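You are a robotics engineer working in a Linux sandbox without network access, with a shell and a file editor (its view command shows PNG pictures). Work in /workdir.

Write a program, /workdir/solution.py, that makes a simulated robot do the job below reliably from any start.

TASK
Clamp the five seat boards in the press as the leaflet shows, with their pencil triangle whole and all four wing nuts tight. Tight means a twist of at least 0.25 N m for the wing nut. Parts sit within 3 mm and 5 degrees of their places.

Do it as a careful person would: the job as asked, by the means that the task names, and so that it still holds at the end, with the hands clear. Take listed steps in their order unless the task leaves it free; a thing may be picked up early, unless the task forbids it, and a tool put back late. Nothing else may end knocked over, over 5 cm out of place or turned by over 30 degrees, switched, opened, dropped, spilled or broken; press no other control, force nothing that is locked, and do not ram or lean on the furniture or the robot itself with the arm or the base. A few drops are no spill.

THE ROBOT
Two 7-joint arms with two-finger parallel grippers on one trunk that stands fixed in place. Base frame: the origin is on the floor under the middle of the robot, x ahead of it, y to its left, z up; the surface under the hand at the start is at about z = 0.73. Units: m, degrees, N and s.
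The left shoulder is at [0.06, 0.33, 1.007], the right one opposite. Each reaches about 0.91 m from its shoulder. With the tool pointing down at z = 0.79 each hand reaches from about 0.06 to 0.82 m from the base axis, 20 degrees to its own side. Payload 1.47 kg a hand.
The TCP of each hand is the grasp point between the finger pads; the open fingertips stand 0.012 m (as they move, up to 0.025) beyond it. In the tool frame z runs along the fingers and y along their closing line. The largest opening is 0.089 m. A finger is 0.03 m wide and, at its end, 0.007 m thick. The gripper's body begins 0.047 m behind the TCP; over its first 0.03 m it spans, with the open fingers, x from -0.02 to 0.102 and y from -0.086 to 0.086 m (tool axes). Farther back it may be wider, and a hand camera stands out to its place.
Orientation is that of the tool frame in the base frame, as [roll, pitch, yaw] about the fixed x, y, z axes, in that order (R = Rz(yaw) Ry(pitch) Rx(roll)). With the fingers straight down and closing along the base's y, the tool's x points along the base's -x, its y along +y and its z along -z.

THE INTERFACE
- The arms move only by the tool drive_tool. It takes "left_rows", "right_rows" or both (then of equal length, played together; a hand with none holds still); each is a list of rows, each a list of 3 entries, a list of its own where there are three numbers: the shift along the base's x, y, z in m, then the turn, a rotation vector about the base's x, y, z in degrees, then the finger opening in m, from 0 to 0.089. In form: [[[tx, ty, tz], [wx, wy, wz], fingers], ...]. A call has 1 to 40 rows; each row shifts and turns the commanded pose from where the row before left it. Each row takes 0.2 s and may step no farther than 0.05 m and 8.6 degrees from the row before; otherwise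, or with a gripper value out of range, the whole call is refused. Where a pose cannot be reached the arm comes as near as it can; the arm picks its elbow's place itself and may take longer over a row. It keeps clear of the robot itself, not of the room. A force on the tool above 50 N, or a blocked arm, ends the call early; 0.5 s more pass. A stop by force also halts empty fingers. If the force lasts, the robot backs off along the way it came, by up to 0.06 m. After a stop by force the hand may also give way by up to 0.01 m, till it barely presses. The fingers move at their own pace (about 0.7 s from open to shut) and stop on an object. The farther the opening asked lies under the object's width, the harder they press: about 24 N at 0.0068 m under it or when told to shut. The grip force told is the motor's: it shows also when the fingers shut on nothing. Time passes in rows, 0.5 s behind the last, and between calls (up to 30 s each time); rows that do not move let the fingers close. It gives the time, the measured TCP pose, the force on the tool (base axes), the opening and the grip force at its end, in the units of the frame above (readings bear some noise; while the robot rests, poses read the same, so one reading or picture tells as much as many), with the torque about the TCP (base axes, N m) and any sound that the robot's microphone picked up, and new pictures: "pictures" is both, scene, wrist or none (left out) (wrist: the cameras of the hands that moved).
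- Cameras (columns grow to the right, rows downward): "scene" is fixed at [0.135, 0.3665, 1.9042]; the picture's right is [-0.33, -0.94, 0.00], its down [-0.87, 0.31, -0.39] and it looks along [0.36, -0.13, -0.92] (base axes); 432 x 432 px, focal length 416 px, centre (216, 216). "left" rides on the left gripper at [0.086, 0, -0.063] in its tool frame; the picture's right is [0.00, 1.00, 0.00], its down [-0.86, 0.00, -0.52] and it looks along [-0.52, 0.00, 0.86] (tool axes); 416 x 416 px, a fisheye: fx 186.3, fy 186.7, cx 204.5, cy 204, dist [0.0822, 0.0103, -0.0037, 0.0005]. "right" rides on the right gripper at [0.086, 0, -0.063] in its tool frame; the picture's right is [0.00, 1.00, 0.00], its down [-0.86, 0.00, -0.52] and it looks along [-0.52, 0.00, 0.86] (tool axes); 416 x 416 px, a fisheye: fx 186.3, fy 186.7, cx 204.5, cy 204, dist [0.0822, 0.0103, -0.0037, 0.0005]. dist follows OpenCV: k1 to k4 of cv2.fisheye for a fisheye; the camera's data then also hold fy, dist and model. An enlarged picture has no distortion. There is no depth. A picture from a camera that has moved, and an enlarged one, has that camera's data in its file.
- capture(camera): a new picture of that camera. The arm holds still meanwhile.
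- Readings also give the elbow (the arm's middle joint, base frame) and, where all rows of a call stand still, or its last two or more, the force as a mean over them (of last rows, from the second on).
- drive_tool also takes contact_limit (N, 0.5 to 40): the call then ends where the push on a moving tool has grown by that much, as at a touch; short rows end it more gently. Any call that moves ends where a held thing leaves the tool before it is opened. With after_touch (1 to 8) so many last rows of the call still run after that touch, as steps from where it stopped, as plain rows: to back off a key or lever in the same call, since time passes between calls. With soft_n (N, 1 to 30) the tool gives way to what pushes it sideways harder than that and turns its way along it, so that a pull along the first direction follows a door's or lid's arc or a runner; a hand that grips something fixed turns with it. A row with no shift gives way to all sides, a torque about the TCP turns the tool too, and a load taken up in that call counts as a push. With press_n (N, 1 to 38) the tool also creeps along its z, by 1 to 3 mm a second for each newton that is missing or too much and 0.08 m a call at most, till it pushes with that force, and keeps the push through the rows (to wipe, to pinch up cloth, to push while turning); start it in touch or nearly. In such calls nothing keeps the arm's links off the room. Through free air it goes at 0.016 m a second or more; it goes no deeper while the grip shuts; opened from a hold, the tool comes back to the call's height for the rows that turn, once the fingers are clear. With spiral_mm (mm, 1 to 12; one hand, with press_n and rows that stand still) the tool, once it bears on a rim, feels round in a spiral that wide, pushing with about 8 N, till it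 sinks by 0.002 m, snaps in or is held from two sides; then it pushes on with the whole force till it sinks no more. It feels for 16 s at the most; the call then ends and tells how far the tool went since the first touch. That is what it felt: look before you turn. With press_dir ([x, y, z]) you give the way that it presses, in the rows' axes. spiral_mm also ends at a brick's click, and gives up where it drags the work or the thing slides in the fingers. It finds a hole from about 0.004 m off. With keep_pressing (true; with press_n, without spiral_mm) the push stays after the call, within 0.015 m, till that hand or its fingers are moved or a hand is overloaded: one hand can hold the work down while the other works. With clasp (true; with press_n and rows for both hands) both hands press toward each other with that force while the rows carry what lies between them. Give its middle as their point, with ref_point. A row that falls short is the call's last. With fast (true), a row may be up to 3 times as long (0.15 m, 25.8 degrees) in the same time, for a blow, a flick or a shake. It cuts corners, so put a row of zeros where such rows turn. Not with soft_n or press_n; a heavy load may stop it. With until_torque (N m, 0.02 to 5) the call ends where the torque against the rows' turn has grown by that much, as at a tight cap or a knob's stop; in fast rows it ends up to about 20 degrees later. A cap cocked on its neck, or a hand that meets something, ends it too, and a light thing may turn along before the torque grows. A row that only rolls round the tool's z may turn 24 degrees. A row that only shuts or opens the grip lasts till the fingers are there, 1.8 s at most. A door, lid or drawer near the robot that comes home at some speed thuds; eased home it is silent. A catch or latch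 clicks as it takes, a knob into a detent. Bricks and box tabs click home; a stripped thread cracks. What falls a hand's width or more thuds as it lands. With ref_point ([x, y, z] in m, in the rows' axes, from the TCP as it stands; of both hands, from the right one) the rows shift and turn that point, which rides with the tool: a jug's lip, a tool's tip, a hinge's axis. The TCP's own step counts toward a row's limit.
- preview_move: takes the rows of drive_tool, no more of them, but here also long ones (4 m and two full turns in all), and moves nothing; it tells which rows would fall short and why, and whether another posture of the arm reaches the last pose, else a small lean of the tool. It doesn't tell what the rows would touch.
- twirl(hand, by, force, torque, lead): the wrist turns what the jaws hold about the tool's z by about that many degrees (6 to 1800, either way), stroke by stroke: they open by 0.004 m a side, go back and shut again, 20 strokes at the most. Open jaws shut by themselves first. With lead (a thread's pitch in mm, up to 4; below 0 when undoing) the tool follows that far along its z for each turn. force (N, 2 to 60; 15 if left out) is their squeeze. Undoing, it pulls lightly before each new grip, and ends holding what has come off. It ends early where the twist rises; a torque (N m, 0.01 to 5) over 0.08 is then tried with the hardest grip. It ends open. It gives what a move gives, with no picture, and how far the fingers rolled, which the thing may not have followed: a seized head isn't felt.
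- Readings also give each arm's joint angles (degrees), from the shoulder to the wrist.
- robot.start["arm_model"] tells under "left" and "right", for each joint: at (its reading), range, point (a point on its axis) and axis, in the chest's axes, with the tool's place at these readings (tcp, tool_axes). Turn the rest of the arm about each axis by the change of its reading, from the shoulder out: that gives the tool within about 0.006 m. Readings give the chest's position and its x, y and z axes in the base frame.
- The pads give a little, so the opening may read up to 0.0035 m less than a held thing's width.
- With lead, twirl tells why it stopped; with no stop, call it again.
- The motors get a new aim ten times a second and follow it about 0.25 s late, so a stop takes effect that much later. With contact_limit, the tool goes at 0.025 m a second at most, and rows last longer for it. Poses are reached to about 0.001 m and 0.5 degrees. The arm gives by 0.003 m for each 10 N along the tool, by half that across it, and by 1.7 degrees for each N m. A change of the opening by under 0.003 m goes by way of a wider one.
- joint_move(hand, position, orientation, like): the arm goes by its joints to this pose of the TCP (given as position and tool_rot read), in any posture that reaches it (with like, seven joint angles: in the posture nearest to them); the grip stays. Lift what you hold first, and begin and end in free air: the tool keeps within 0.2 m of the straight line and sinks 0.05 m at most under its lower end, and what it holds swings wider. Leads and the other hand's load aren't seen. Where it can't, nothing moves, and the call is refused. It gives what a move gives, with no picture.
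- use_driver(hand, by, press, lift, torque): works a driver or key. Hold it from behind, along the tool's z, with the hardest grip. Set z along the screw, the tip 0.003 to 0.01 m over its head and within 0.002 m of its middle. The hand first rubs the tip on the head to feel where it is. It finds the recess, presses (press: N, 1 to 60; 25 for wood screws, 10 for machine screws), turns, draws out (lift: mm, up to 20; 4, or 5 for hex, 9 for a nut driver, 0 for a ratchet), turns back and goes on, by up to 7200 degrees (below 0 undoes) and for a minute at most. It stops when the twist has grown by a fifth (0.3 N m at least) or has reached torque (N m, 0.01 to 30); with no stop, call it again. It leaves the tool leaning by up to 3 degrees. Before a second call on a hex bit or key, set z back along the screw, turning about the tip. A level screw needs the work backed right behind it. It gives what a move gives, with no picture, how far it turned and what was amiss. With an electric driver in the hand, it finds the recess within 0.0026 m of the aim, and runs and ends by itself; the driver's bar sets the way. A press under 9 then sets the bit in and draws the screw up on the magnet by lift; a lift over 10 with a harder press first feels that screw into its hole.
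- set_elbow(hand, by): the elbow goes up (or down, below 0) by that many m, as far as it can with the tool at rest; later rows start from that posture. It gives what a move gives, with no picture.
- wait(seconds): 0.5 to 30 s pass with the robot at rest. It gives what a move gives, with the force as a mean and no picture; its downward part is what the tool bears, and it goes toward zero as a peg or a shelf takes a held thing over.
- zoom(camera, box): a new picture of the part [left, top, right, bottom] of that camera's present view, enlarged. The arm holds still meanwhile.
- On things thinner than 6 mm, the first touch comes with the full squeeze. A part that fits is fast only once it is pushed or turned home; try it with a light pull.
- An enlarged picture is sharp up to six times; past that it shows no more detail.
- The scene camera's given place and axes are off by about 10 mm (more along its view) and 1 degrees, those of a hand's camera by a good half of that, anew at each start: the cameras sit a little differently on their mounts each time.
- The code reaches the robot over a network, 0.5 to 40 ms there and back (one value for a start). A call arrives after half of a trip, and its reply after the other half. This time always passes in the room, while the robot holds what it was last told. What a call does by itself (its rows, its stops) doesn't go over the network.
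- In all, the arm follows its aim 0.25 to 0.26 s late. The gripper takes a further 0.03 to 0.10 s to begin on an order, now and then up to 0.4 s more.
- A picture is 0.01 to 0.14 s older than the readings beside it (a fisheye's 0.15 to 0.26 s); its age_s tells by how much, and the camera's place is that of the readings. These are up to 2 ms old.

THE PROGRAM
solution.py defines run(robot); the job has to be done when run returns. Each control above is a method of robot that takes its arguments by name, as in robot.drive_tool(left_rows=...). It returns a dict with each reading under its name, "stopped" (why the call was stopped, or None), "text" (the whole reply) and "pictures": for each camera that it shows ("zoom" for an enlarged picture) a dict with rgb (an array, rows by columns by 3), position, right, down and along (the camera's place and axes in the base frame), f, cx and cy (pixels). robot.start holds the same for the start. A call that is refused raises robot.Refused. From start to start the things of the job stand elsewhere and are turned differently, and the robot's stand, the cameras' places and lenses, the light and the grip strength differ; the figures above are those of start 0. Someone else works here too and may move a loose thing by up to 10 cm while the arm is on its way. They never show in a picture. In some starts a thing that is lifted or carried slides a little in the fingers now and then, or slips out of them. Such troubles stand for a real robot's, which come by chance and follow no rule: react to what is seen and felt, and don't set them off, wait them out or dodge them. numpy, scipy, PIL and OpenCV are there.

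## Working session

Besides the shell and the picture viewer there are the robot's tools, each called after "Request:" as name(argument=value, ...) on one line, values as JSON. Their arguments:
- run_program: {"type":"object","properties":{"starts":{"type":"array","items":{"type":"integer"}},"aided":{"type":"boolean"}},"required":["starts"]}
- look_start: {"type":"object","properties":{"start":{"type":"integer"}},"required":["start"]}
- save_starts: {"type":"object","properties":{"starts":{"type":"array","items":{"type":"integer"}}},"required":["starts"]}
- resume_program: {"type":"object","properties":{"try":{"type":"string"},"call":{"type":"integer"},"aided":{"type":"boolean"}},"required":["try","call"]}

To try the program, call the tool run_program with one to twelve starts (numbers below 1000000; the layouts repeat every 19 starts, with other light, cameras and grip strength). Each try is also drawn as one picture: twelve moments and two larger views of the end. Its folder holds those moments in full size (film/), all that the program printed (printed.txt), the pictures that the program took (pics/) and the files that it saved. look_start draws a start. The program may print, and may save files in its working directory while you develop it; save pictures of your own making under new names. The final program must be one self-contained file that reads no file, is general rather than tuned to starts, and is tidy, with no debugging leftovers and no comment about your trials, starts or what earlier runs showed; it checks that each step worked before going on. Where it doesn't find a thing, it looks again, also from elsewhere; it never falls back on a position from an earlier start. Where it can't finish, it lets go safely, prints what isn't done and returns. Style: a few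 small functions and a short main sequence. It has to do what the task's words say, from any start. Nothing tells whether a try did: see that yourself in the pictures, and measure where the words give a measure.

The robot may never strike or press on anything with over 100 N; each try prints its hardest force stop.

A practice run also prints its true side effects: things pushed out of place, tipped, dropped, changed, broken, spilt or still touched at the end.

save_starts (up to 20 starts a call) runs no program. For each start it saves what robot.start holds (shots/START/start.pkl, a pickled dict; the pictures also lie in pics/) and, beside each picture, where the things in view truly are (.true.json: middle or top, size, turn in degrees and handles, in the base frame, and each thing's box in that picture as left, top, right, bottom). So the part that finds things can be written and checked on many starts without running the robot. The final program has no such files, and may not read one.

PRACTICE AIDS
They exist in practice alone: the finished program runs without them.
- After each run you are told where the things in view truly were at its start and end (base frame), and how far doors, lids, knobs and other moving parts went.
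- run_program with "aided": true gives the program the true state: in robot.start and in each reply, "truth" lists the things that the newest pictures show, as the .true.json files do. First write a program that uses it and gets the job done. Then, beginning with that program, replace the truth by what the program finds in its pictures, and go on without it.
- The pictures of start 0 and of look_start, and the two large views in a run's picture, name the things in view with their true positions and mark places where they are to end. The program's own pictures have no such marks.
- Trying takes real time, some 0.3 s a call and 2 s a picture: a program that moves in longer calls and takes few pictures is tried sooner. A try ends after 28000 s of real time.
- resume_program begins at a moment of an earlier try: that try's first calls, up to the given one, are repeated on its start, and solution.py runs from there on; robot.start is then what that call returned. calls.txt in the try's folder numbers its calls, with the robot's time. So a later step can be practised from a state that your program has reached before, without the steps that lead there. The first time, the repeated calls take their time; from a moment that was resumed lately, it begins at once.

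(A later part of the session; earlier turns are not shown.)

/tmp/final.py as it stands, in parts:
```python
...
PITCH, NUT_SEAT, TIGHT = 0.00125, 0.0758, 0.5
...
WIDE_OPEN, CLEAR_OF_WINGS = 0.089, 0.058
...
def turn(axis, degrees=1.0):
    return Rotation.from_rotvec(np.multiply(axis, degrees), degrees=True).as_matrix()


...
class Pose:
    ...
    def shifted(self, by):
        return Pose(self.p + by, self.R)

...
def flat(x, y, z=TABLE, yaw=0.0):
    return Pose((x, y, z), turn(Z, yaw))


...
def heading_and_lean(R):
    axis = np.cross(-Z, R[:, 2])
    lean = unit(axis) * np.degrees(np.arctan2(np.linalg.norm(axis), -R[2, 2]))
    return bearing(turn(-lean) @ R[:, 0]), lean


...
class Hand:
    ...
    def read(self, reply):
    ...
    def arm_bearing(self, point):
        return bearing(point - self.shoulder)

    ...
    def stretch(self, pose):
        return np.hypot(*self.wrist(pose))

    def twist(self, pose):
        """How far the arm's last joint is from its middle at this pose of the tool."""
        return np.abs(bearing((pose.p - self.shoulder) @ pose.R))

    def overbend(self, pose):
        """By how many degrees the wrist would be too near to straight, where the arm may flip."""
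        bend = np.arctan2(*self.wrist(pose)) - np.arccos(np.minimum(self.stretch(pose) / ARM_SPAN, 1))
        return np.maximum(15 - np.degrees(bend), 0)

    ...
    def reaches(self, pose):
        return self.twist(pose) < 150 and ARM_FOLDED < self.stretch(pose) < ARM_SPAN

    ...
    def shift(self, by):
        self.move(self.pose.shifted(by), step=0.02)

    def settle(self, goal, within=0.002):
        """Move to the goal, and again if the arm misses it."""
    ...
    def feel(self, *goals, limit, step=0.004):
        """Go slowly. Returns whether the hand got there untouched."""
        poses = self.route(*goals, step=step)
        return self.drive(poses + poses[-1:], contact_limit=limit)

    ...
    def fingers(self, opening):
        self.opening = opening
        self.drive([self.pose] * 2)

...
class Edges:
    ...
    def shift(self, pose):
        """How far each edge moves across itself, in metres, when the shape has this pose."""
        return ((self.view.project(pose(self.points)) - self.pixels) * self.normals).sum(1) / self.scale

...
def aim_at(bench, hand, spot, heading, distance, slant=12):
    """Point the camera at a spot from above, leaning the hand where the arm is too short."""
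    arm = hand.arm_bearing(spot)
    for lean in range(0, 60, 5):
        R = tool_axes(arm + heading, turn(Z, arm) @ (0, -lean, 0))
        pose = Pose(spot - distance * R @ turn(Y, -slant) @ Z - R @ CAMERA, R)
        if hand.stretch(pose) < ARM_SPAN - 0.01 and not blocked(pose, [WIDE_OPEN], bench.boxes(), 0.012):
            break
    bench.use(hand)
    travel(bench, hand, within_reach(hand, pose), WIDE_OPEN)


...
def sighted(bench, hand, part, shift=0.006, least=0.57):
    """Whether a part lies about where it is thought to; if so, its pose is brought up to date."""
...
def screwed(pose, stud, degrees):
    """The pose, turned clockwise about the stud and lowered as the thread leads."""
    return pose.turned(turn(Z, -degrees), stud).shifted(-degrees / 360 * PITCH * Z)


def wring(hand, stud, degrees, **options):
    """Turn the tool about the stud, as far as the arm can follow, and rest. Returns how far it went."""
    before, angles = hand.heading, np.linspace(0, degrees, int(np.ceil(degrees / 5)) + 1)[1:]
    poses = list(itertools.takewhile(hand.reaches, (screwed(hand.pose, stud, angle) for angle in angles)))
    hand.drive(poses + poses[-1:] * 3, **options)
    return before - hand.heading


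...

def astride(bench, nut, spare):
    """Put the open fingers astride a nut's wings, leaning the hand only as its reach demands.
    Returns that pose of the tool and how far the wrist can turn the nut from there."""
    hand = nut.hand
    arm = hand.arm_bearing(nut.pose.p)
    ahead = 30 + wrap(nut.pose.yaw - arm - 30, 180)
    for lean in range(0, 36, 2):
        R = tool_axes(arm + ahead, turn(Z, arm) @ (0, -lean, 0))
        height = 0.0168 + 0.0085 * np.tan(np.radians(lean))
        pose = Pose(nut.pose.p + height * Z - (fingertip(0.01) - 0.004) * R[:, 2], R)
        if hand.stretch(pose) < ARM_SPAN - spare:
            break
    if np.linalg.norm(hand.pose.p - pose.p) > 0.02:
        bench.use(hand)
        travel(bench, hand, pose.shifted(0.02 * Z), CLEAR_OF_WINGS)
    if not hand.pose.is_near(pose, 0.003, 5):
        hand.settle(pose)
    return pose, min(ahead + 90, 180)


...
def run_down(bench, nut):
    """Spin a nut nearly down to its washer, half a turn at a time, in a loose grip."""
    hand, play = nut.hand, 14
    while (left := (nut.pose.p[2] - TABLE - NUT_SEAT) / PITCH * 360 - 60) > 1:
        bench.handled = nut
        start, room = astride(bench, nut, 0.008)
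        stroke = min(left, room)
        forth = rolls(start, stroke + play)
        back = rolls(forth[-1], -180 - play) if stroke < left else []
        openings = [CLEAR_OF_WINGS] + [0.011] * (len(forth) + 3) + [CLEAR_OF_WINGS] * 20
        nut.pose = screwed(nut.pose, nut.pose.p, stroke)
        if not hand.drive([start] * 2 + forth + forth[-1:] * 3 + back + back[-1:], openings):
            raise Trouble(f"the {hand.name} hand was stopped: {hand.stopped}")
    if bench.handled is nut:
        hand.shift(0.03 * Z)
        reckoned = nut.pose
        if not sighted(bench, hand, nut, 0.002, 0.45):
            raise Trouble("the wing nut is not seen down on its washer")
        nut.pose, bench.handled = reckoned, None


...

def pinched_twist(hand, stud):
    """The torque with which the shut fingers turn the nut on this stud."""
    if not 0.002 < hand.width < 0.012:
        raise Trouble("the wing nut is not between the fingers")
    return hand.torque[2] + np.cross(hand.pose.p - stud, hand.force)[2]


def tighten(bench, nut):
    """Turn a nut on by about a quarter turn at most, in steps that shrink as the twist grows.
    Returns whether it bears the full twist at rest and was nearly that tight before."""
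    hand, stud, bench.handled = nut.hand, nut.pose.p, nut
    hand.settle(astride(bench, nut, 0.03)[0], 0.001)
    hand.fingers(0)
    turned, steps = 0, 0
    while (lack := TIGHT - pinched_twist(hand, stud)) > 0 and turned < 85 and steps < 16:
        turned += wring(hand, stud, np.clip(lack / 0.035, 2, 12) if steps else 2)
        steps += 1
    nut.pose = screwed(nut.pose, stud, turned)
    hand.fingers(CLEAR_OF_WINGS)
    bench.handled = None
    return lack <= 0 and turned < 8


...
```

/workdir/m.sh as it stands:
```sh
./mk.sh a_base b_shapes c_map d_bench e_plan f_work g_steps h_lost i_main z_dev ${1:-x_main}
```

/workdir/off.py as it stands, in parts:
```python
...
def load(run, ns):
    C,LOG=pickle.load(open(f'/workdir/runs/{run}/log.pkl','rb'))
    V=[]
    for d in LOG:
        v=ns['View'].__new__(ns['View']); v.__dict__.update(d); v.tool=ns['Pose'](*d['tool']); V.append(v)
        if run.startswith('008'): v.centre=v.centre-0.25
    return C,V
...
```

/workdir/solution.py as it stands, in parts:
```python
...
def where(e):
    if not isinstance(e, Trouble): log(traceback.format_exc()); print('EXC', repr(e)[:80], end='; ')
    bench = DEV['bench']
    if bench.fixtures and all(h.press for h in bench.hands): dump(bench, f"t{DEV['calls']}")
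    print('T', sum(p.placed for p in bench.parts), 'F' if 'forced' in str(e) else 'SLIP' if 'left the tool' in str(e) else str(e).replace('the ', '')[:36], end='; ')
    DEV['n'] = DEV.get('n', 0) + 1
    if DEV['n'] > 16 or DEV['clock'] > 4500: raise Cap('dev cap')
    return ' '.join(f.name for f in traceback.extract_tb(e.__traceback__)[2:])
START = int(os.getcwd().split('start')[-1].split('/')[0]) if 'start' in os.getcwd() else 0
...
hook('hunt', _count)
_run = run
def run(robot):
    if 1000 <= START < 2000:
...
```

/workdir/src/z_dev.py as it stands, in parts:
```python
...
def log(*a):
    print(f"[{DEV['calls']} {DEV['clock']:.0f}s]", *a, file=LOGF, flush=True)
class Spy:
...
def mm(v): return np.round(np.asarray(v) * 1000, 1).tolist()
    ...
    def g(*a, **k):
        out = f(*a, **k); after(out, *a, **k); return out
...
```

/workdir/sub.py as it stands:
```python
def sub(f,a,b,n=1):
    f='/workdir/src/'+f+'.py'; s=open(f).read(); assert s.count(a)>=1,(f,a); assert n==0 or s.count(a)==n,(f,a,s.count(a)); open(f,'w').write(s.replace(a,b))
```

```bash
cd /workdir; python - <<'E'
from sub import sub
sub('g_steps','''def astride(bench, nut, spare):
    """Put the open fingers astride a nut's wings, leaning the hand only as its reach demands.
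    Returns that pose of the tool and how far the wrist can turn the nut from there."""''',
'''def astride(bench, nut, askew=0):
    """Put the open fingers astride a nut's wings, leaning the hand only as its reach demands, by
    `askew` to the left of the arm. Returns that pose and how far the wrist can turn from there."""''')
sub('g_steps','turn(Z, arm) @ (0, -lean, 0))\n        height','turn(Z, arm + askew) @ (0, -lean, 0))\n        height')
sub('g_steps','ARM_SPAN - spare:','ARM_SPAN - 0.008:')
sub('g_steps','astride(bench, nut, 0.008)','astride(bench, nut)')
sub('g_steps','''def pinched_twist(hand, stud):''','''def pinch(bench, nut):
    """Shut the fingers on a nut's wings, as deep as its boss lets them go."""
    hand = nut.hand
    hand.settle(astride(bench, nut, 20)[0], 0.001)
    hand.fingers(0.01)
    log('   astride', mm(hand.pose.p - nut.pose.p), heading_and_lean(hand.pose.R), round(nut.pose.yaw), hand.width)
    hand.feel(hand.pose.shifted(-0.004 * Z), limit=3, step=0.002)
    hand.fingers(0)


def pinched_twist(hand, stud):''')
sub('g_steps','''    hand.settle(astride(bench, nut, 0.03)[0], 0.001)
    hand.fingers(0)
    log('   clamp', hand.width,''','''    pinch(bench, nut)
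    log('   clamp', mm(hand.pose.p - stud), hand.width,''')
sub('z_dev','''        hand.settle(astride(bench, nut, 0.03)[0], 0.001)
        hand.fingers(0)
''','''        pinch(bench, nut)
''')
sub('x_main',"DEV['clock'] > 4500","DEV['clock'] > 2100")
sub('x_main',"_run = run\n",'''if START in (2060, 2079):
    _tighten = tighten
    def tighten(bench, nut):
        hand, stud, bench.handled = nut.hand, nut.pose.p, nut
        pose = astride(bench, nut, 20)[0]
        if np.linalg.norm(heading_and_lean(pose.R)[1]) < 11: return _tighten(bench, nut)
        hand.settle(pose.shifted(-0.007 * Z), 0.001)
        hand.fingers(0)
        log('   DEEP clamp', mm(hand.pose.p - stud), hand.width, hand.force, hand.torque)
        turned, steps = 0, 0
        while (lack := TIGHT - twist(hand, stud)) > 0 and turned < 85 and steps < 16:
            turned += wring(hand, stud, np.clip(lack / 0.035, 2, 12) if steps else 2)
            steps += 1
        log('   tightened', round(turned, 1), steps, round(TIGHT - lack, 2))
        hand.fingers(CLEAR_OF_WINGS); hand.shift(0.03 * Z)
        nut.pose = reck = screwed(nut.pose, stud, max(turned - 11, 0))
        if sighted(bench, hand, nut, 0.002, 0.45): reck = flat(*reck.p, nut.pose.yaw)
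        nut.pose, bench.handled = reck, None
        return lack <= 0 and turned < 30
_run = run
''')
E
grep -n "astride" src/[a-i]_*.py src/z_dev.py; python final.py /tmp/final.py | grep -v "UNDEFINED top"; ./m.sh; python -c "
import ast;ast.parse(open('solution.py').read())"; mkdir -p /tmp/x && cd /tmp/x && python - <<'E'
import sys,pickle,numpy as np
src=open('/workdir/solution.py').read(); g={}; exec(src,g)
st=pickle.load(open('/workdir/shots/0/start.pkl','rb'))
class R: start=st; Refused=Exception
b=g['restore'](R(),'/workdir/runs/033_start312/state/t741.pkl')
T=g
for nut in [p for p in b.parts if p.kind is g['NUT']]:
  for hand in b.hands:
    arm=hand.arm_bearing(nut.pose.p); ahead=30+g['wrap'](nut.pose.yaw-arm-30,180)
    for askew in (0,20):
        for lean in range(0,36,2):
            Rm=g['tool_axes'](arm+ahead,g['turn'](g['Z'],arm+askew)@(0,-lean,0))
            h=0.0168+0.0085*np.tan(np.radians(lean))
            pose=g['Pose'](nut.pose.p+h*g['Z']-(g['fingertip'](0.01)-0.004)*Rm[:,2],Rm)
            if hand.stretch(pose)<0.634: break
        p=pose.shifted(-0.002*g['Z'])
        sweep=next((a for a in range(0,100) if not hand.reaches(g['screwed'](p,nut.pose.p,a))),100)
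        print(nut.pose.p[:2].round(3),hand.name,askew,'lean',lean,'ahead',round(ahead),'sweep',sweep,'overbend',round(float(hand.overbend(pose)),1))
E
```

```text
src/g_steps.py:178:def astride(bench, nut, askew=0):
src/g_steps.py:179:    """Put the open fingers astride a nut's wings, leaning the hand only as its reach demands, by
src/g_steps.py:209:        start, room = astride(bench, nut)
src/g_steps.py:234:    hand.settle(astride(bench, nut, 20)[0], 0.001)
src/g_steps.py:236:    log('   astride', mm(hand.pose.p - nut.pose.p), heading_and_lean(hand.pose.R), round(nut.pose.yaw), hand.width)
2130 lines
2317 solution.py
[ 0.62  -0.005] left 0 lean 0 ahead 8 sweep 100 overbend 0.0
[ 0.62  -0.005] left 20 lean 0 ahead 8 sweep 100 overbend 0.0
[ 0.62  -0.005] right 0 lean 0 ahead -53 sweep 98 overbend 0.0
[ 0.62  -0.005] right 20 lean 0 ahead -53 sweep 98 overbend 0.0
[0.62  0.299] left 0 lean 0 ahead -26 sweep 100 overbend 0.0
[0.62  0.299] left 20 lean 0 ahead -26 sweep 100 overbend 0.0
[0.62  0.299] right 0 lean 34 ahead 102 sweep 25 overbend 0.0
[0.62  0.299] right 20 lean 34 ahead 102 sweep 45 overbend 0.0
[ 0.77  -0.005] left 0 lean 18 ahead 37 sweep 29 overbend 0.0
[ 0.77  -0.005] left 20 lean 20 ahead 37 sweep 57 overbend 0.0
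[ 0.77  -0.005] right 0 lean 18 ahead -13 sweep 35 overbend 0.0
[ 0.77  -0.005] right 20 lean 18 ahead -13 sweep 55 overbend 0.0
[0.77  0.299] left 0 lean 2 ahead -17 sweep 100 overbend 0.0
[0.77  0.299] left 20 lean 2 ahead -17 sweep 100 overbend 0.0
[0.77  0.299] right 0 lean 34 ahead 119 sweep 0 overbend 0.0
[0.77  0.299] right 20 lean 34 ahead 119 sweep 0 overbend 0.0
```

Request:
run_program(starts=[2022,2041,2060,2079,2014,2019,2023,2020,2027,2028], aided=false)

```text
start 2022: the program ran to its end; ended at 1732 s after 920 calls; force stops 0; side effects: none; picture: runs/034_start2022/film.png
truly, at the start (base frame, m): seat board middle [0.735, 0.513, 0.74], turned 3.0 degrees; seat board middle [0.917, 0.45, 0.74], turned -95.0 degrees; seat board middle [0.554, 0.509, 0.74], turned -8.0 degrees; seat board middle [0.655, 0.523, 0.74], turned -172.0 degrees; seat board middle [0.386, 0.41, 0.74], turned -141.0 degrees; wedge block middle [0.797, -0.373, 0.753], turned -87.0 degrees; clamping bar middle [0.63, -0.075, 0.743], turned -1.0 degrees; clamping bar middle [0.695, -0.171, 0.743], turned -4.0 degrees; thick washer middle [0.506, -0.244, 0.734], turned 56.0 degrees; thick washer middle [0.413, -0.058, 0.734], turned -122.0 degrees; thick washer middle [0.424, -0.282, 0.734], turned -126.0 degrees; thick washer middle [0.906, -0.164, 0.734], turned 13.0 degrees; wing nut middle [0.515, 0.08, 0.741], turned 42.0 degrees; wing nut middle [0.766, -0.225, 0.741], turned 172.0 degrees; wing nut middle [0.686, -0.262, 0.741], turned -140.0 degrees; wing nut middle [0.563, -0.38, 0.741], turned -75.0 degrees
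truly, at the end (base frame, m): seat board middle [0.695, 0.248, 0.762], turned -90.0 degrees; seat board middle [0.694, 0.206, 0.762], turned -90.0 degrees; seat board middle [0.694, 0.162, 0.762], turned -90.0 degrees; seat board middle [0.695, 0.116, 0.762], turned -90.0 degrees; seat board middle [0.696, 0.074, 0.762], turned -90.0 degrees; wedge block middle [0.695, 0.036, 0.775], turned -90.0 degrees; clamping bar middle [0.62, 0.147, 0.785], turned 90.0 degrees; clamping bar middle [0.769, 0.146, 0.785], turned -90.0 degrees; thick washer middle [0.619, 0.299, 0.802], turned 106.0 degrees; thick washer middle [0.771, 0.298, 0.802], turned -66.0 degrees; thick washer middle [0.77, -0.006, 0.802], turned -93.0 degrees; thick washer middle [0.62, -0.004, 0.802], turned 99.0 degrees; wing nut middle [0.77, 0.299, 0.817], turned -22.0 degrees; wing nut middle [0.77, -0.005, 0.816], turned 162.0 degrees; wing nut middle [0.62, -0.005, 0.816], turned 154.0 degrees; wing nut middle [0.62, 0.299, 0.817], turned 155.0 degrees
T 14 SLIP; done 1654.8
 | l 1.3:0.71 | l 1.2:0.74 | r 1.0:0.53 2.2:0.47 3.3:0.47 4.6:0.49 5.7:0.61 | r 1.0:0.55 1.8:0.67

start 2041: the program ran to its end; ended at 1922 s after 1039 calls; force stops 0; side effects: none; picture: runs/034_start2041/film.png
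truly, at the start (base frame, m): seat board middle [0.735, 0.513, 0.74], turned 3.0 degrees; seat board middle [0.917, 0.45, 0.74], turned -95.0 degrees; seat board middle [0.554, 0.509, 0.74], turned -8.0 degrees; seat board middle [0.655, 0.523, 0.74], turned -172.0 degrees; seat board middle [0.386, 0.41, 0.74], turned -141.0 degrees; wedge block middle [0.797, -0.373, 0.753], turned -87.0 degrees; clamping bar middle [0.63, -0.075, 0.743], turned -1.0 degrees; clamping bar middle [0.695, -0.171, 0.743], turned -4.0 degrees; thick washer middle [0.506, -0.244, 0.734], turned 56.0 degrees; thick washer middle [0.413, -0.058, 0.734], turned -122.0 degrees; thick washer middle [0.424, -0.282, 0.734], turned -126.0 degrees; thick washer middle [0.906, -0.164, 0.734], turned 13.0 degrees; wing nut middle [0.515, 0.08, 0.741], turned 42.0 degrees; wing nut middle [0.766, -0.225, 0.741], turned 172.0 degrees; wing nut middle [0.686, -0.262, 0.741], turned -140.0 degrees; wing nut middle [0.563, -0.38, 0.741], turned -75.0 degrees
truly, at the end (base frame, m): seat board middle [0.696, 0.248, 0.762], turned -90.0 degrees; seat board middle [0.696, 0.206, 0.762], turned -90.0 degrees; seat board middle [0.695, 0.162, 0.762], turned -90.0 degrees; seat board middle [0.695, 0.116, 0.762], turned -90.0 degrees; seat board middle [0.695, 0.074, 0.762], turned -90.0 degrees; wedge block middle [0.696, 0.036, 0.775], turned -90.0 degrees; clamping bar middle [0.62, 0.148, 0.785], turned 90.0 degrees; clamping bar middle [0.77, 0.147, 0.785], turned -90.0 degrees; thick washer middle [0.62, 0.3, 0.802], turned 142.0 degrees; thick washer middle [0.769, 0.299, 0.802], turned -68.0 degrees; thick washer middle [0.771, -0.005, 0.802], turned -94.0 degrees; thick washer middle [0.621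, -0.005, 0.802], turned 100.0 degrees; wing nut middle [0.77, 0.299, 0.817], turned -16.0 degrees; wing nut middle [0.77, -0.005, 0.816], turned 141.0 degrees; wing nut middle [0.62, -0.005, 0.816], turned 146.0 degrees; wing nut middle [0.62, 0.299, 0.817], turned 154.0 degrees
T 2 SLIP; T 8 washer is not where it was; T 10 SLIP; done 1839.5
 | l 1.2:0.81 | l 1.1:0.67 | r 1.0:0.43 2.1:0.48 3.2:0.51 4.3:0.52 5.6:0.58 6.7:0.54 | r 1.3:0.49 2.3:0.56 3.4:0.44 4.6:0.56 5.8:0.59 6.9:0.51

start 2060: the program ran to its end; ended at 2208 s after 1155 calls; force stops 0; side effects: none; picture: runs/034_start2060/film.png
truly, at the start (base frame, m): seat board middle [0.735, 0.513, 0.74], turned 3.0 degrees; seat board middle [0.917, 0.45, 0.74], turned -95.0 degrees; seat board middle [0.554, 0.509, 0.74], turned -8.0 degrees; seat board middle [0.655, 0.523, 0.74], turned -172.0 degrees; seat board middle [0.386, 0.41, 0.74], turned -141.0 degrees; wedge block middle [0.797, -0.373, 0.753], turned -87.0 degrees; clamping bar middle [0.63, -0.075, 0.743], turned -1.0 degrees; clamping bar middle [0.695, -0.171, 0.743], turned -4.0 degrees; thick washer middle [0.506, -0.244, 0.734], turned 56.0 degrees; thick washer middle [0.413, -0.058, 0.734], turned -122.0 degrees; thick washer middle [0.424, -0.282, 0.734], turned -126.0 degrees; thick washer middle [0.906, -0.164, 0.734], turned 13.0 degrees; wing nut middle [0.515, 0.08, 0.741], turned 42.0 degrees; wing nut middle [0.766, -0.225, 0.741], turned 172.0 degrees; wing nut middle [0.686, -0.262, 0.741], turned -140.0 degrees; wing nut middle [0.563, -0.38, 0.741], turned -75.0 degrees
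truly, at the end (base frame, m): seat board middle [0.694, 0.248, 0.762], turned -90.0 degrees; seat board middle [0.695, 0.206, 0.762], turned -90.0 degrees; seat board middle [0.695, 0.162, 0.762], turned -90.0 degrees; seat board middle [0.695, 0.116, 0.762], turned -90.0 degrees; seat board middle [0.694, 0.074, 0.762], turned -90.0 degrees; wedge block middle [0.695, 0.037, 0.775], turned -90.0 degrees; clamping bar middle [0.619, 0.148, 0.785], turned 90.0 degrees; clamping bar middle [0.77, 0.148, 0.785], turned -90.0 degrees; thick washer middle [0.62, 0.299, 0.802], turned 108.0 degrees; thick washer middle [0.77, 0.299, 0.802], turned -45.0 degrees; thick washer middle [0.77, -0.006, 0.802], turned -92.0 degrees; thick washer middle [0.621, -0.005, 0.802], turned 127.0 degrees; wing nut middle [0.62, -0.005, 0.816], turned 159.0 degrees; wing nut middle [0.77, -0.005, 0.816], turned 156.0 degrees; wing nut middle [0.62, 0.299, 0.817], turned 151.0 degrees; wing nut middle [0.77, 0.299, 0.817], turned -17.0 degrees
T 1 SLIP; T 8 SLIP; T 11 SLIP; T 11 SLIP; done 2123.6
 | l 1.1:0.71 | l 1.0:0.83 | r 0.9:0.15 1.4:0.26 2.4:0.46 3.8:0.51 5.1:0.47 6.0:0.53 | r 0.9:0.52 2.2:0.44 3.3:0.48 4.5:0.46 5.8:0.44 7.0:0.57

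start 2079: the program ran to its end; ended at 2011 s after 1084 calls; force stops 0; side effects: none; picture: runs/034_start2079/film.png
truly, at the start (base frame, m): seat board middle [0.735, 0.513, 0.74], turned 3.0 degrees; seat board middle [0.917, 0.45, 0.74], turned -95.0 degrees; seat board middle [0.554, 0.509, 0.74], turned -8.0 degrees; seat board middle [0.655, 0.523, 0.74], turned -172.0 degrees; seat board middle [0.385, 0.41, 0.74], turned -141.0 degrees; wedge block middle [0.797, -0.372, 0.753], turned -87.0 degrees; clamping bar middle [0.63, -0.075, 0.743], turned -1.0 degrees; clamping bar middle [0.695, -0.171, 0.743], turned -4.0 degrees; thick washer middle [0.506, -0.244, 0.734], turned 56.0 degrees; thick washer middle [0.413, -0.058, 0.734], turned -122.0 degrees; thick washer middle [0.424, -0.281, 0.734], turned -126.0 degrees; thick washer middle [0.906, -0.164, 0.734], turned 13.0 degrees; wing nut middle [0.515, 0.08, 0.741], turned 42.0 degrees; wing nut middle [0.766, -0.225, 0.741], turned 172.0 degrees; wing nut middle [0.686, -0.262, 0.741], turned -140.0 degrees; wing nut middle [0.563, -0.38, 0.741], turned -75.0 degrees
truly, at the end (base frame, m): seat board middle [0.695, 0.248, 0.762], turned -90.0 degrees; seat board middle [0.694, 0.206, 0.762], turned -90.0 degrees; seat board middle [0.694, 0.162, 0.762], turned -90.0 degrees; seat board middle [0.695, 0.116, 0.762], turned -90.0 degrees; seat board middle [0.696, 0.074, 0.762], turned -90.0 degrees; wedge block middle [0.696, 0.037, 0.775], turned -90.0 degrees; clamping bar middle [0.619, 0.148, 0.785], turned 90.0 degrees; clamping bar middle [0.77, 0.147, 0.785], turned -90.0 degrees; thick washer middle [0.62, 0.3, 0.802], turned 137.0 degrees; thick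 washer middle [0.77, 0.299, 0.802], turned -82.0 degrees; thick washer middle [0.77, -0.006, 0.802], turned -93.0 degrees; thick washer middle [0.621, -0.005, 0.802], turned 79.0 degrees; wing nut middle [0.77, 0.299, 0.817], turned -18.0 degrees; wing nut middle [0.77, -0.005, 0.816], turned 149.0 degrees; wing nut middle [0.62, -0.005, 0.816], turned 147.0 degrees; wing nut middle [0.62, 0.299, 0.817], turned 155.0 degrees
T 1 SLIP; T 1 SLIP; T 4 SLIP; T 9 SLIP; T 10 SLIP; T 12 SLIP; done 1926.5
 | l 0.7:0.6 1.9:0.7 | l 0.8:0.69 | r 0.7:0.4 2.0:0.6 3.1:0.54 4.5:0.52 5.6:0.59 6.8:0.58 | r 0.7:0.32 2.0:0.55 3.1:0.56 4.4:0.55 5.8:0.44 6.9:0.64

start 2014: the program ran to its end; ended at 1782 s after 917 calls; force stops 0; side effects: none; picture: runs/034_start2014/film.png
truly, at the start (base frame, m): seat board middle [0.654, 0.53, 0.74], turned 6.0 degrees; seat board middle [0.807, 0.587, 0.74], turned -3.0 degrees; seat board middle [0.404, 0.156, 0.74], turned -169.0 degrees; seat board middle [0.726, 0.535, 0.74], turned 180.0 degrees; seat board middle [0.467, 0.523, 0.74], turned -125.0 degrees; wedge block middle [0.908, -0.218, 0.753], turned 23.0 degrees; clamping bar middle [0.657, -0.031, 0.743], turned 0.0 degrees; clamping bar middle [0.74, -0.094, 0.743], turned 3.0 degrees; thick washer middle [0.759, -0.163, 0.734], turned 165.0 degrees; thick washer middle [0.454, -0.012, 0.734], turned -164.0 degrees; thick washer middle [0.42, -0.174, 0.734], turned -110.0 degrees; thick washer middle [0.584, -0.332, 0.734], turned -67.0 degrees; wing nut middle [0.333, -0.017, 0.741], turned 95.0 degrees; wing nut middle [0.61, -0.252, 0.741], turned -63.0 degrees; wing nut middle [0.492, -0.127, 0.741], turned 174.0 degrees; wing nut middle [0.398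, -0.236, 0.741], turned 53.0 degrees
truly, at the end (base frame, m): seat board middle [0.644, 0.298, 0.762], turned -90.0 degrees; seat board middle [0.645, 0.256, 0.762], turned -90.0 degrees; seat board middle [0.645, 0.212, 0.762], turned -90.0 degrees; seat board middle [0.644, 0.166, 0.762], turned -90.0 degrees; seat board middle [0.645, 0.124, 0.762], turned -90.0 degrees; wedge block middle [0.646, 0.086, 0.775], turned 90.0 degrees; clamping bar middle [0.72, 0.198, 0.785], turned -90.0 degrees; clamping bar middle [0.571, 0.196, 0.785], turned 90.0 degrees; thick washer middle [0.571, 0.045, 0.802], turned -162.0 degrees; thick washer middle [0.72, 0.35, 0.802], turned -111.0 degrees; thick washer middle [0.721, 0.045, 0.802], turned -90.0 degrees; thick washer middle [0.571, 0.349, 0.802], turned 28.0 degrees; wing nut middle [0.72, 0.349, 0.817], turned 171.0 degrees; wing nut middle [0.57, 0.045, 0.816], turned -14.0 degrees; wing nut middle [0.57, 0.349, 0.817], turned 157.0 degrees; wing nut middle [0.72, 0.045, 0.816], turned 104.0 degrees
T 6 SLIP; T 6 SLIP; T 10 SLIP; T 13 SLIP; done 1697.7
 | l 1.1:0.61 | l 1.2:0.56 2.4:0.62 | l 0.7:0.44 2.0:0.45 3.2:0.44 4.3:0.52 5.4:0.52 6.8:0.56 | r 1.2:0.46 2.5:0.47 3.5:0.48 4.7:0.42 5.9:0.52 7.0:0.55

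start 2019: the program ran to its end; ended at 1670 s after 873 calls; force stops 0; side effects: none; picture: runs/034_start2019/film.png
truly, at the start (base frame, m): seat board middle [0.618, 0.489, 0.74], turned 173.0 degrees; seat board middle [0.86, 0.516, 0.74], turned -47.0 degrees; seat board middle [0.523, 0.483, 0.74], turned 3.0 degrees; seat board middle [0.71, 0.478, 0.74], turned -173.0 degrees; seat board middle [0.427, 0.338, 0.74], turned 170.0 degrees; wedge block middle [0.888, -0.222, 0.753], turned 34.0 degrees; clamping bar middle [0.719, -0.086, 0.743], turned 4.0 degrees; clamping bar middle [0.657, -0.147, 0.743], turned 0.0 degrees; thick washer middle [0.317, -0.103, 0.734], turned -138.0 degrees; thick washer middle [0.762, -0.228, 0.734], turned -168.0 degrees; thick washer middle [0.383, -0.235, 0.734], turned 143.0 degrees; thick washer middle [0.473, -0.081, 0.734], turned 97.0 degrees; wing nut middle [0.428, 0.151, 0.741], turned -39.0 degrees; wing nut middle [0.476, -0.354, 0.741], turned 178.0 degrees; wing nut middle [0.693, -0.243, 0.741], turned -34.0 degrees; wing nut middle [0.567, -0.224, 0.741], turned 168.0 degrees
truly, at the end (base frame, m): seat board middle [0.645, 0.248, 0.762], turned -90.0 degrees; seat board middle [0.645, 0.206, 0.762], turned -90.0 degrees; seat board middle [0.644, 0.162, 0.762], turned -90.0 degrees; seat board middle [0.644, 0.116, 0.762], turned -90.0 degrees; seat board middle [0.644, 0.074, 0.762], turned -90.0 degrees; wedge block middle [0.645, 0.037, 0.775], turned -90.0 degrees; clamping bar middle [0.72, 0.148, 0.785], turned -90.0 degrees; clamping bar middle [0.57, 0.148, 0.785], turned 90.0 degrees; thick washer middle [0.57, 0.299, 0.802], turned -69.0 degrees; thick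 washer middle [0.571, -0.005, 0.802], turned -154.0 degrees; thick washer middle [0.72, 0.3, 0.802], turned -162.0 degrees; thick washer middle [0.721, -0.004, 0.802], turned 93.0 degrees; wing nut middle [0.72, 0.299, 0.817], turned -13.0 degrees; wing nut middle [0.72, -0.005, 0.816], turned 152.0 degrees; wing nut middle [0.57, -0.005, 0.816], turned -36.0 degrees; wing nut middle [0.57, 0.299, 0.817], turned 147.0 degrees
T 13 wing nut is not where it was; done 1585.3
 | l 0.9:0.72 | l 1.1:0.73 | r 0.9:0.42 2.1:0.49 3.3:0.56 4.5:0.55 5.7:0.54 6.9:0.62 | r 0.9:0.45 2.0:0.51 3.1:0.41 4.3:0.49 5.6:0.57 6.7:0.5

start 2023: the program ran to its end; ended at 1810 s after 938 calls; force stops 0; side effects: none; picture: runs/034_start2023/film.png
truly, at the start (base frame, m): seat board middle [0.655, 0.304, 0.74], turned 3.0 degrees; seat board middle [0.836, 0.332, 0.74], turned -161.0 degrees; seat board middle [0.449, 0.347, 0.74], turned -35.0 degrees; seat board middle [0.725, 0.326, 0.74], turned -180.0 degrees; seat board middle [0.587, 0.322, 0.74], turned 0.0 degrees; wedge block middle [0.866, -0.365, 0.753], turned -149.0 degrees; clamping bar middle [0.655, -0.223, 0.743], turned -1.0 degrees; clamping bar middle [0.702, -0.287, 0.743], turned -1.0 degrees; thick washer middle [0.605, -0.36, 0.734], turned -76.0 degrees; thick washer middle [0.58, -0.431, 0.734], turned -35.0 degrees; thick washer middle [0.46, -0.121, 0.734], turned 149.0 degrees; thick washer middle [0.359, -0.245, 0.734], turned -68.0 degrees; wing nut middle [0.779, -0.468, 0.741], turned 42.0 degrees; wing nut middle [0.418, -0.506, 0.741], turned -34.0 degrees; wing nut middle [0.559, -0.503, 0.741], turned -98.0 degrees; wing nut middle [0.498, -0.344, 0.741], turned 47.0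 degrees
truly, at the end (base frame, m): seat board middle [0.646, 0.098, 0.762], turned -90.0 degrees; seat board middle [0.644, 0.056, 0.762], turned -90.0 degrees; seat board middle [0.645, 0.012, 0.762], turned -90.0 degrees; seat board middle [0.645, -0.034, 0.762], turned -90.0 degrees; seat board middle [0.645, -0.076, 0.762], turned -90.0 degrees; wedge block middle [0.644, -0.113, 0.775], turned -90.0 degrees; clamping bar middle [0.571, -0.004, 0.785], turned 90.0 degrees; clamping bar middle [0.72, -0.004, 0.785], turned 90.0 degrees; thick washer middle [0.57, 0.148, 0.802], turned -31.0 degrees; thick washer middle [0.57, -0.155, 0.802], turned -3.0 degrees; thick washer middle [0.72, -0.156, 0.802], turned 127.0 degrees; thick washer middle [0.72, 0.149, 0.802], turned -24.0 degrees; wing nut middle [0.57, -0.155, 0.816], turned -46.0 degrees; wing nut middle [0.72, 0.149, 0.817], turned -27.0 degrees; wing nut middle [0.57, 0.149, 0.817], turned -45.0 degrees; wing nut middle [0.72, -0.155, 0.816], turned -50.0 degrees
T 4 SLIP; T 12 SLIP; T 13 SLIP; T 14 SLIP; done 1722.3
 | l 1.0:0.54 2.3:0.59 3.2:0.6 4.4:0.64 | l 1.0:0.6 2.2:0.66 | r 1.3:0.49 2.4:0.49 3.4:0.52 4.5:0.51 6.0:0.55 7.0:0.57 | r 1.2:0.48 2.2:0.53 3.6:0.55 4.7:0.57 5.7:0.54 7.4:0.55

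start 2020: the program ran to its end; ended at 2112 s after 1101 calls; force stops 0; side effects: none; picture: runs/034_start2020/film.png
truly, at the start (base frame, m): seat board middle [0.655, 0.531, 0.74], turned 4.0 degrees; seat board middle [0.834, 0.54, 0.74], turned 176.0 degrees; seat board middle [0.344, 0.474, 0.74], turned 159.0 degrees; seat board middle [0.748, 0.546, 0.74], turned 180.0 degrees; seat board middle [0.568, 0.536, 0.74], turned -5.0 degrees; wedge block middle [0.802, -0.302, 0.753], turned -163.0 degrees; clamping bar middle [0.622, -0.031, 0.743], turned -7.0 degrees; clamping bar middle [0.697, -0.11, 0.743], turned 2.0 degrees; thick washer middle [0.686, -0.344, 0.734], turned -55.0 degrees; thick washer middle [0.443, -0.124, 0.734], turned -76.0 degrees; thick washer middle [0.747, -0.198, 0.734], turned 8.0 degrees; thick washer middle [0.839, -0.056, 0.734], turned 178.0 degrees; wing nut middle [0.681, -0.202, 0.741], turned -148.0 degrees; wing nut middle [0.392, 0.085, 0.741], turned -86.0 degrees; wing nut middle [0.725, -0.263, 0.741], turned -78.0 degrees; wing nut middle [0.608, -0.216, 0.741], turned -64.0 degrees
truly, at the end (base frame, m): seat board middle [0.645, 0.298, 0.762], turned -90.0 degrees; seat board middle [0.645, 0.256, 0.762], turned -90.0 degrees; seat board middle [0.644, 0.212, 0.762], turned -90.0 degrees; seat board middle [0.646, 0.166, 0.762], turned -90.0 degrees; seat board middle [0.645, 0.124, 0.762], turned -90.0 degrees; wedge block middle [0.647, 0.086, 0.775], turned 90.0 degrees; clamping bar middle [0.719, 0.198, 0.785], turned -90.0 degrees; clamping bar middle [0.569, 0.196, 0.785], turned 90.0 degrees; thick washer middle [0.57, 0.348, 0.802], turned 15.0 degrees; thick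 washer middle [0.72, 0.35, 0.802], turned -23.0 degrees; thick washer middle [0.721, 0.045, 0.802], turned 9.0 degrees; thick washer middle [0.571, 0.045, 0.802], turned 98.0 degrees; wing nut middle [0.72, 0.045, 0.816], turned 158.0 degrees; wing nut middle [0.72, 0.349, 0.817], turned -15.0 degrees; wing nut middle [0.57, 0.045, 0.816], turned -15.0 degrees; wing nut middle [0.57, 0.349, 0.817], turned 156.0 degrees
T 1 SLIP; T 2 something is in way of board 3; T 5 wedge is not where it was; T 7 SLIP; T 9 washer is not seen in its place; T 10 SLIP; T 15 SLIP; done 2027.3
 | l 0.9:0.73 | l 0.9:0.65 | r 1.1:0.5 2.2:0.6 3.3:0.45 4.5:0.5 5.8:0.55 7.0:0.55 | r 0.8:0.43 2.1:0.46 3.4:0.47 4.4:0.5 5.6:0.47 6.8:0.42

start 2027: the program ran to its end; ended at 1694 s after 882 calls; force stops 0; side effects: none; picture: runs/034_start2027/film.png
truly, at the start (base frame, m): seat board middle [0.66, 0.52, 0.74], turned -1.0 degrees; seat board middle [0.886, 0.508, 0.74], turned 128.0 degrees; seat board middle [0.424, 0.303, 0.74], turned -48.0 degrees; seat board middle [0.731, 0.516, 0.74], turned -177.0 degrees; seat board middle [0.578, 0.477, 0.74], turned -4.0 degrees; wedge block middle [0.405, -0.358, 0.753], turned -53.0 degrees; clamping bar middle [0.66, -0.093, 0.743], turned 1.0 degrees; clamping bar middle [0.657, -0.147, 0.743], turned 0.0 degrees; thick washer middle [0.423, -0.237, 0.734], turned 136.0 degrees; thick washer middle [0.569, -0.297, 0.734], turned -132.0 degrees; thick washer middle [0.446, 0.043, 0.734], turned -11.0 degrees; thick washer middle [0.748, -0.241, 0.734], turned -49.0 degrees; wing nut middle [0.553, -0.218, 0.741], turned 163.0 degrees; wing nut middle [0.857, -0.106, 0.741], turned -84.0 degrees; wing nut middle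 [0.437, -0.122, 0.741], turned 86.0 degrees; wing nut middle [0.659, -0.248, 0.741], turned -61.0 degrees
truly, at the end (base frame, m): seat board middle [0.645, 0.248, 0.762], turned -90.0 degrees; seat board middle [0.644, 0.206, 0.762], turned -90.0 degrees; seat board middle [0.646, 0.162, 0.762], turned -90.0 degrees; seat board middle [0.644, 0.116, 0.762], turned -90.0 degrees; seat board middle [0.644, 0.074, 0.762], turned -90.0 degrees; wedge block middle [0.645, 0.036, 0.775], turned -90.0 degrees; clamping bar middle [0.72, 0.146, 0.785], turned -90.0 degrees; clamping bar middle [0.571, 0.148, 0.785], turned 90.0 degrees; thick washer middle [0.721, 0.299, 0.802], turned -162.0 degrees; thick washer middle [0.721, -0.005, 0.802], turned -107.0 degrees; thick washer middle [0.571, 0.298, 0.802], turned 16.0 degrees; thick washer middle [0.571, -0.005, 0.802], turned -15.0 degrees; wing nut middle [0.72, -0.005, 0.816], turned 147.0 degrees; wing nut middle [0.57, -0.005, 0.816], turned 91.0 degrees; wing nut middle [0.72, 0.299, 0.817], turned 169.0 degrees; wing nut middle [0.57, 0.299, 0.817], turned -13.0 degrees
T 2 SLIP; T 14 SLIP; T 15 SLIP; done 1613.3
 | l 0.8:0.68 | l 1.4:0.74 | l 0.9:0.47 2.2:0.5 3.4:0.57 4.4:0.65 | r 0.9:0.56 2.1:0.52 3.2:0.6 4.3:0.51 5.4:0.51 6.7:0.49

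start 2028: the program ran to its end; ended at 1987 s after 1009 calls; force stops 0; side effects: none; picture: runs/034_start2028/film.png
truly, at the start (base frame, m): seat board middle [0.664, 0.48, 0.74], turned 2.0 degrees; seat board middle [0.9, 0.493, 0.74], turned -123.0 degrees; seat board middle [0.317, 0.432, 0.74], turned -37.0 degrees; seat board middle [0.733, 0.472, 0.74], turned 180.0 degrees; seat board middle [0.539, 0.484, 0.74], turned 30.0 degrees; wedge block middle [0.662, -0.416, 0.753], turned 81.0 degrees; clamping bar middle [0.587, -0.081, 0.743], turned 6.0 degrees; clamping bar middle [0.405, -0.169, 0.743], turned 180.0 degrees; thick washer middle [0.774, -0.35, 0.734], turned -91.0 degrees; thick washer middle [0.864, -0.121, 0.734], turned -43.0 degrees; thick washer middle [0.48, 0.044, 0.734], turned -162.0 degrees; thick washer middle [0.767, -0.28, 0.734], turned -42.0 degrees; wing nut middle [0.395, -0.333, 0.741], turned -122.0 degrees; wing nut middle [0.644, -0.202, 0.741], turned 25.0 degrees; wing nut middle [0.804, -0.128, 0.741], turned -166.0 degrees; wing nut middle [0.516, -0.243, 0.741], turned 167.0 degrees
truly, at the end (base frame, m): seat board middle [0.644, 0.248, 0.762], turned -90.0 degrees; seat board middle [0.644, 0.206, 0.762], turned -90.0 degrees; seat board middle [0.644, 0.162, 0.762], turned -90.0 degrees; seat board middle [0.644, 0.116, 0.762], turned -90.0 degrees; seat board middle [0.644, 0.074, 0.762], turned -90.0 degrees; wedge block middle [0.645, 0.036, 0.775], turned -90.0 degrees; clamping bar middle [0.57, 0.146, 0.785], turned 90.0 degrees; clamping bar middle [0.72, 0.147, 0.785], turned 90.0 degrees; thick washer middle [0.57, 0.299, 0.802], turned -21.0 degrees; thick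 washer middle [0.57, -0.006, 0.802], turned 11.0 degrees; thick washer middle [0.72, 0.299, 0.802], turned -112.0 degrees; thick washer middle [0.721, -0.005, 0.802], turned 4.0 degrees; wing nut middle [0.57, 0.299, 0.817], turned 154.0 degrees; wing nut middle [0.72, -0.005, 0.816], turned -17.0 degrees; wing nut middle [0.57, -0.005, 0.816], turned 156.0 degrees; wing nut middle [0.72, 0.299, 0.817], turned 165.0 degrees
T 1 SLIP; T 5 SLIP; T 5 SLIP; T 7 bar is not seen in its place; T 14 SLIP; done 1904.7
 | l 0.8:0.7 | l 1.0:0.69 | r 0.8:0.46 1.9:0.5 3.1:0.47 4.4:0.45 5.4:0.47 6.6:0.49 | r 0.8:0.39 2.1:0.49 3.1:0.54 4.5:0.4 5.6:0.47 6.9:0.57
```

```bash
cd /workdir; python final.py | grep -v "UNDEFINED top"; grep -n "log(\|DEV\|START\|open(" solution.py; python -c "
import solution; print(solution.run)"; cp solution.py final_v2.py; for s in 2022 2041; do grep -A1 "astride" runs/034_start$s/log.txt | grep -A1 "astride \[-[5-9]" | cut -c1-170 | grep -v "^--" | head -8; done; grep -c TROUBLE runs/034_start*/log.txt | tr '\n' ' '
```

```text
2130 lines
223:    logs = np.log(colours + 3.0)
<function run at 0x7f962854e840>
[888 1695s]    astride [-5.0, -3.8, 38.8] (np.float64(-7.360451091532188), array([ 12.4189, -12.6036,   0.    ])) 172 0.01
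[889 1696s]    stop: stopped in row 4 (right hand): touch; the 
runs/034_start2014/log.txt:4 runs/034_start2019/log.txt:1 runs/034_start2020/log.txt:7 runs/034_start2022/log.txt:1 runs/034_start2023/log.txt:4 runs/034_start2027/log.txt:3 runs/034_start2028/log.txt:5 runs/034_start2041/log.txt:3 runs/034_start2060/log.txt:4 runs/034_start2079/log.txt:6 
```

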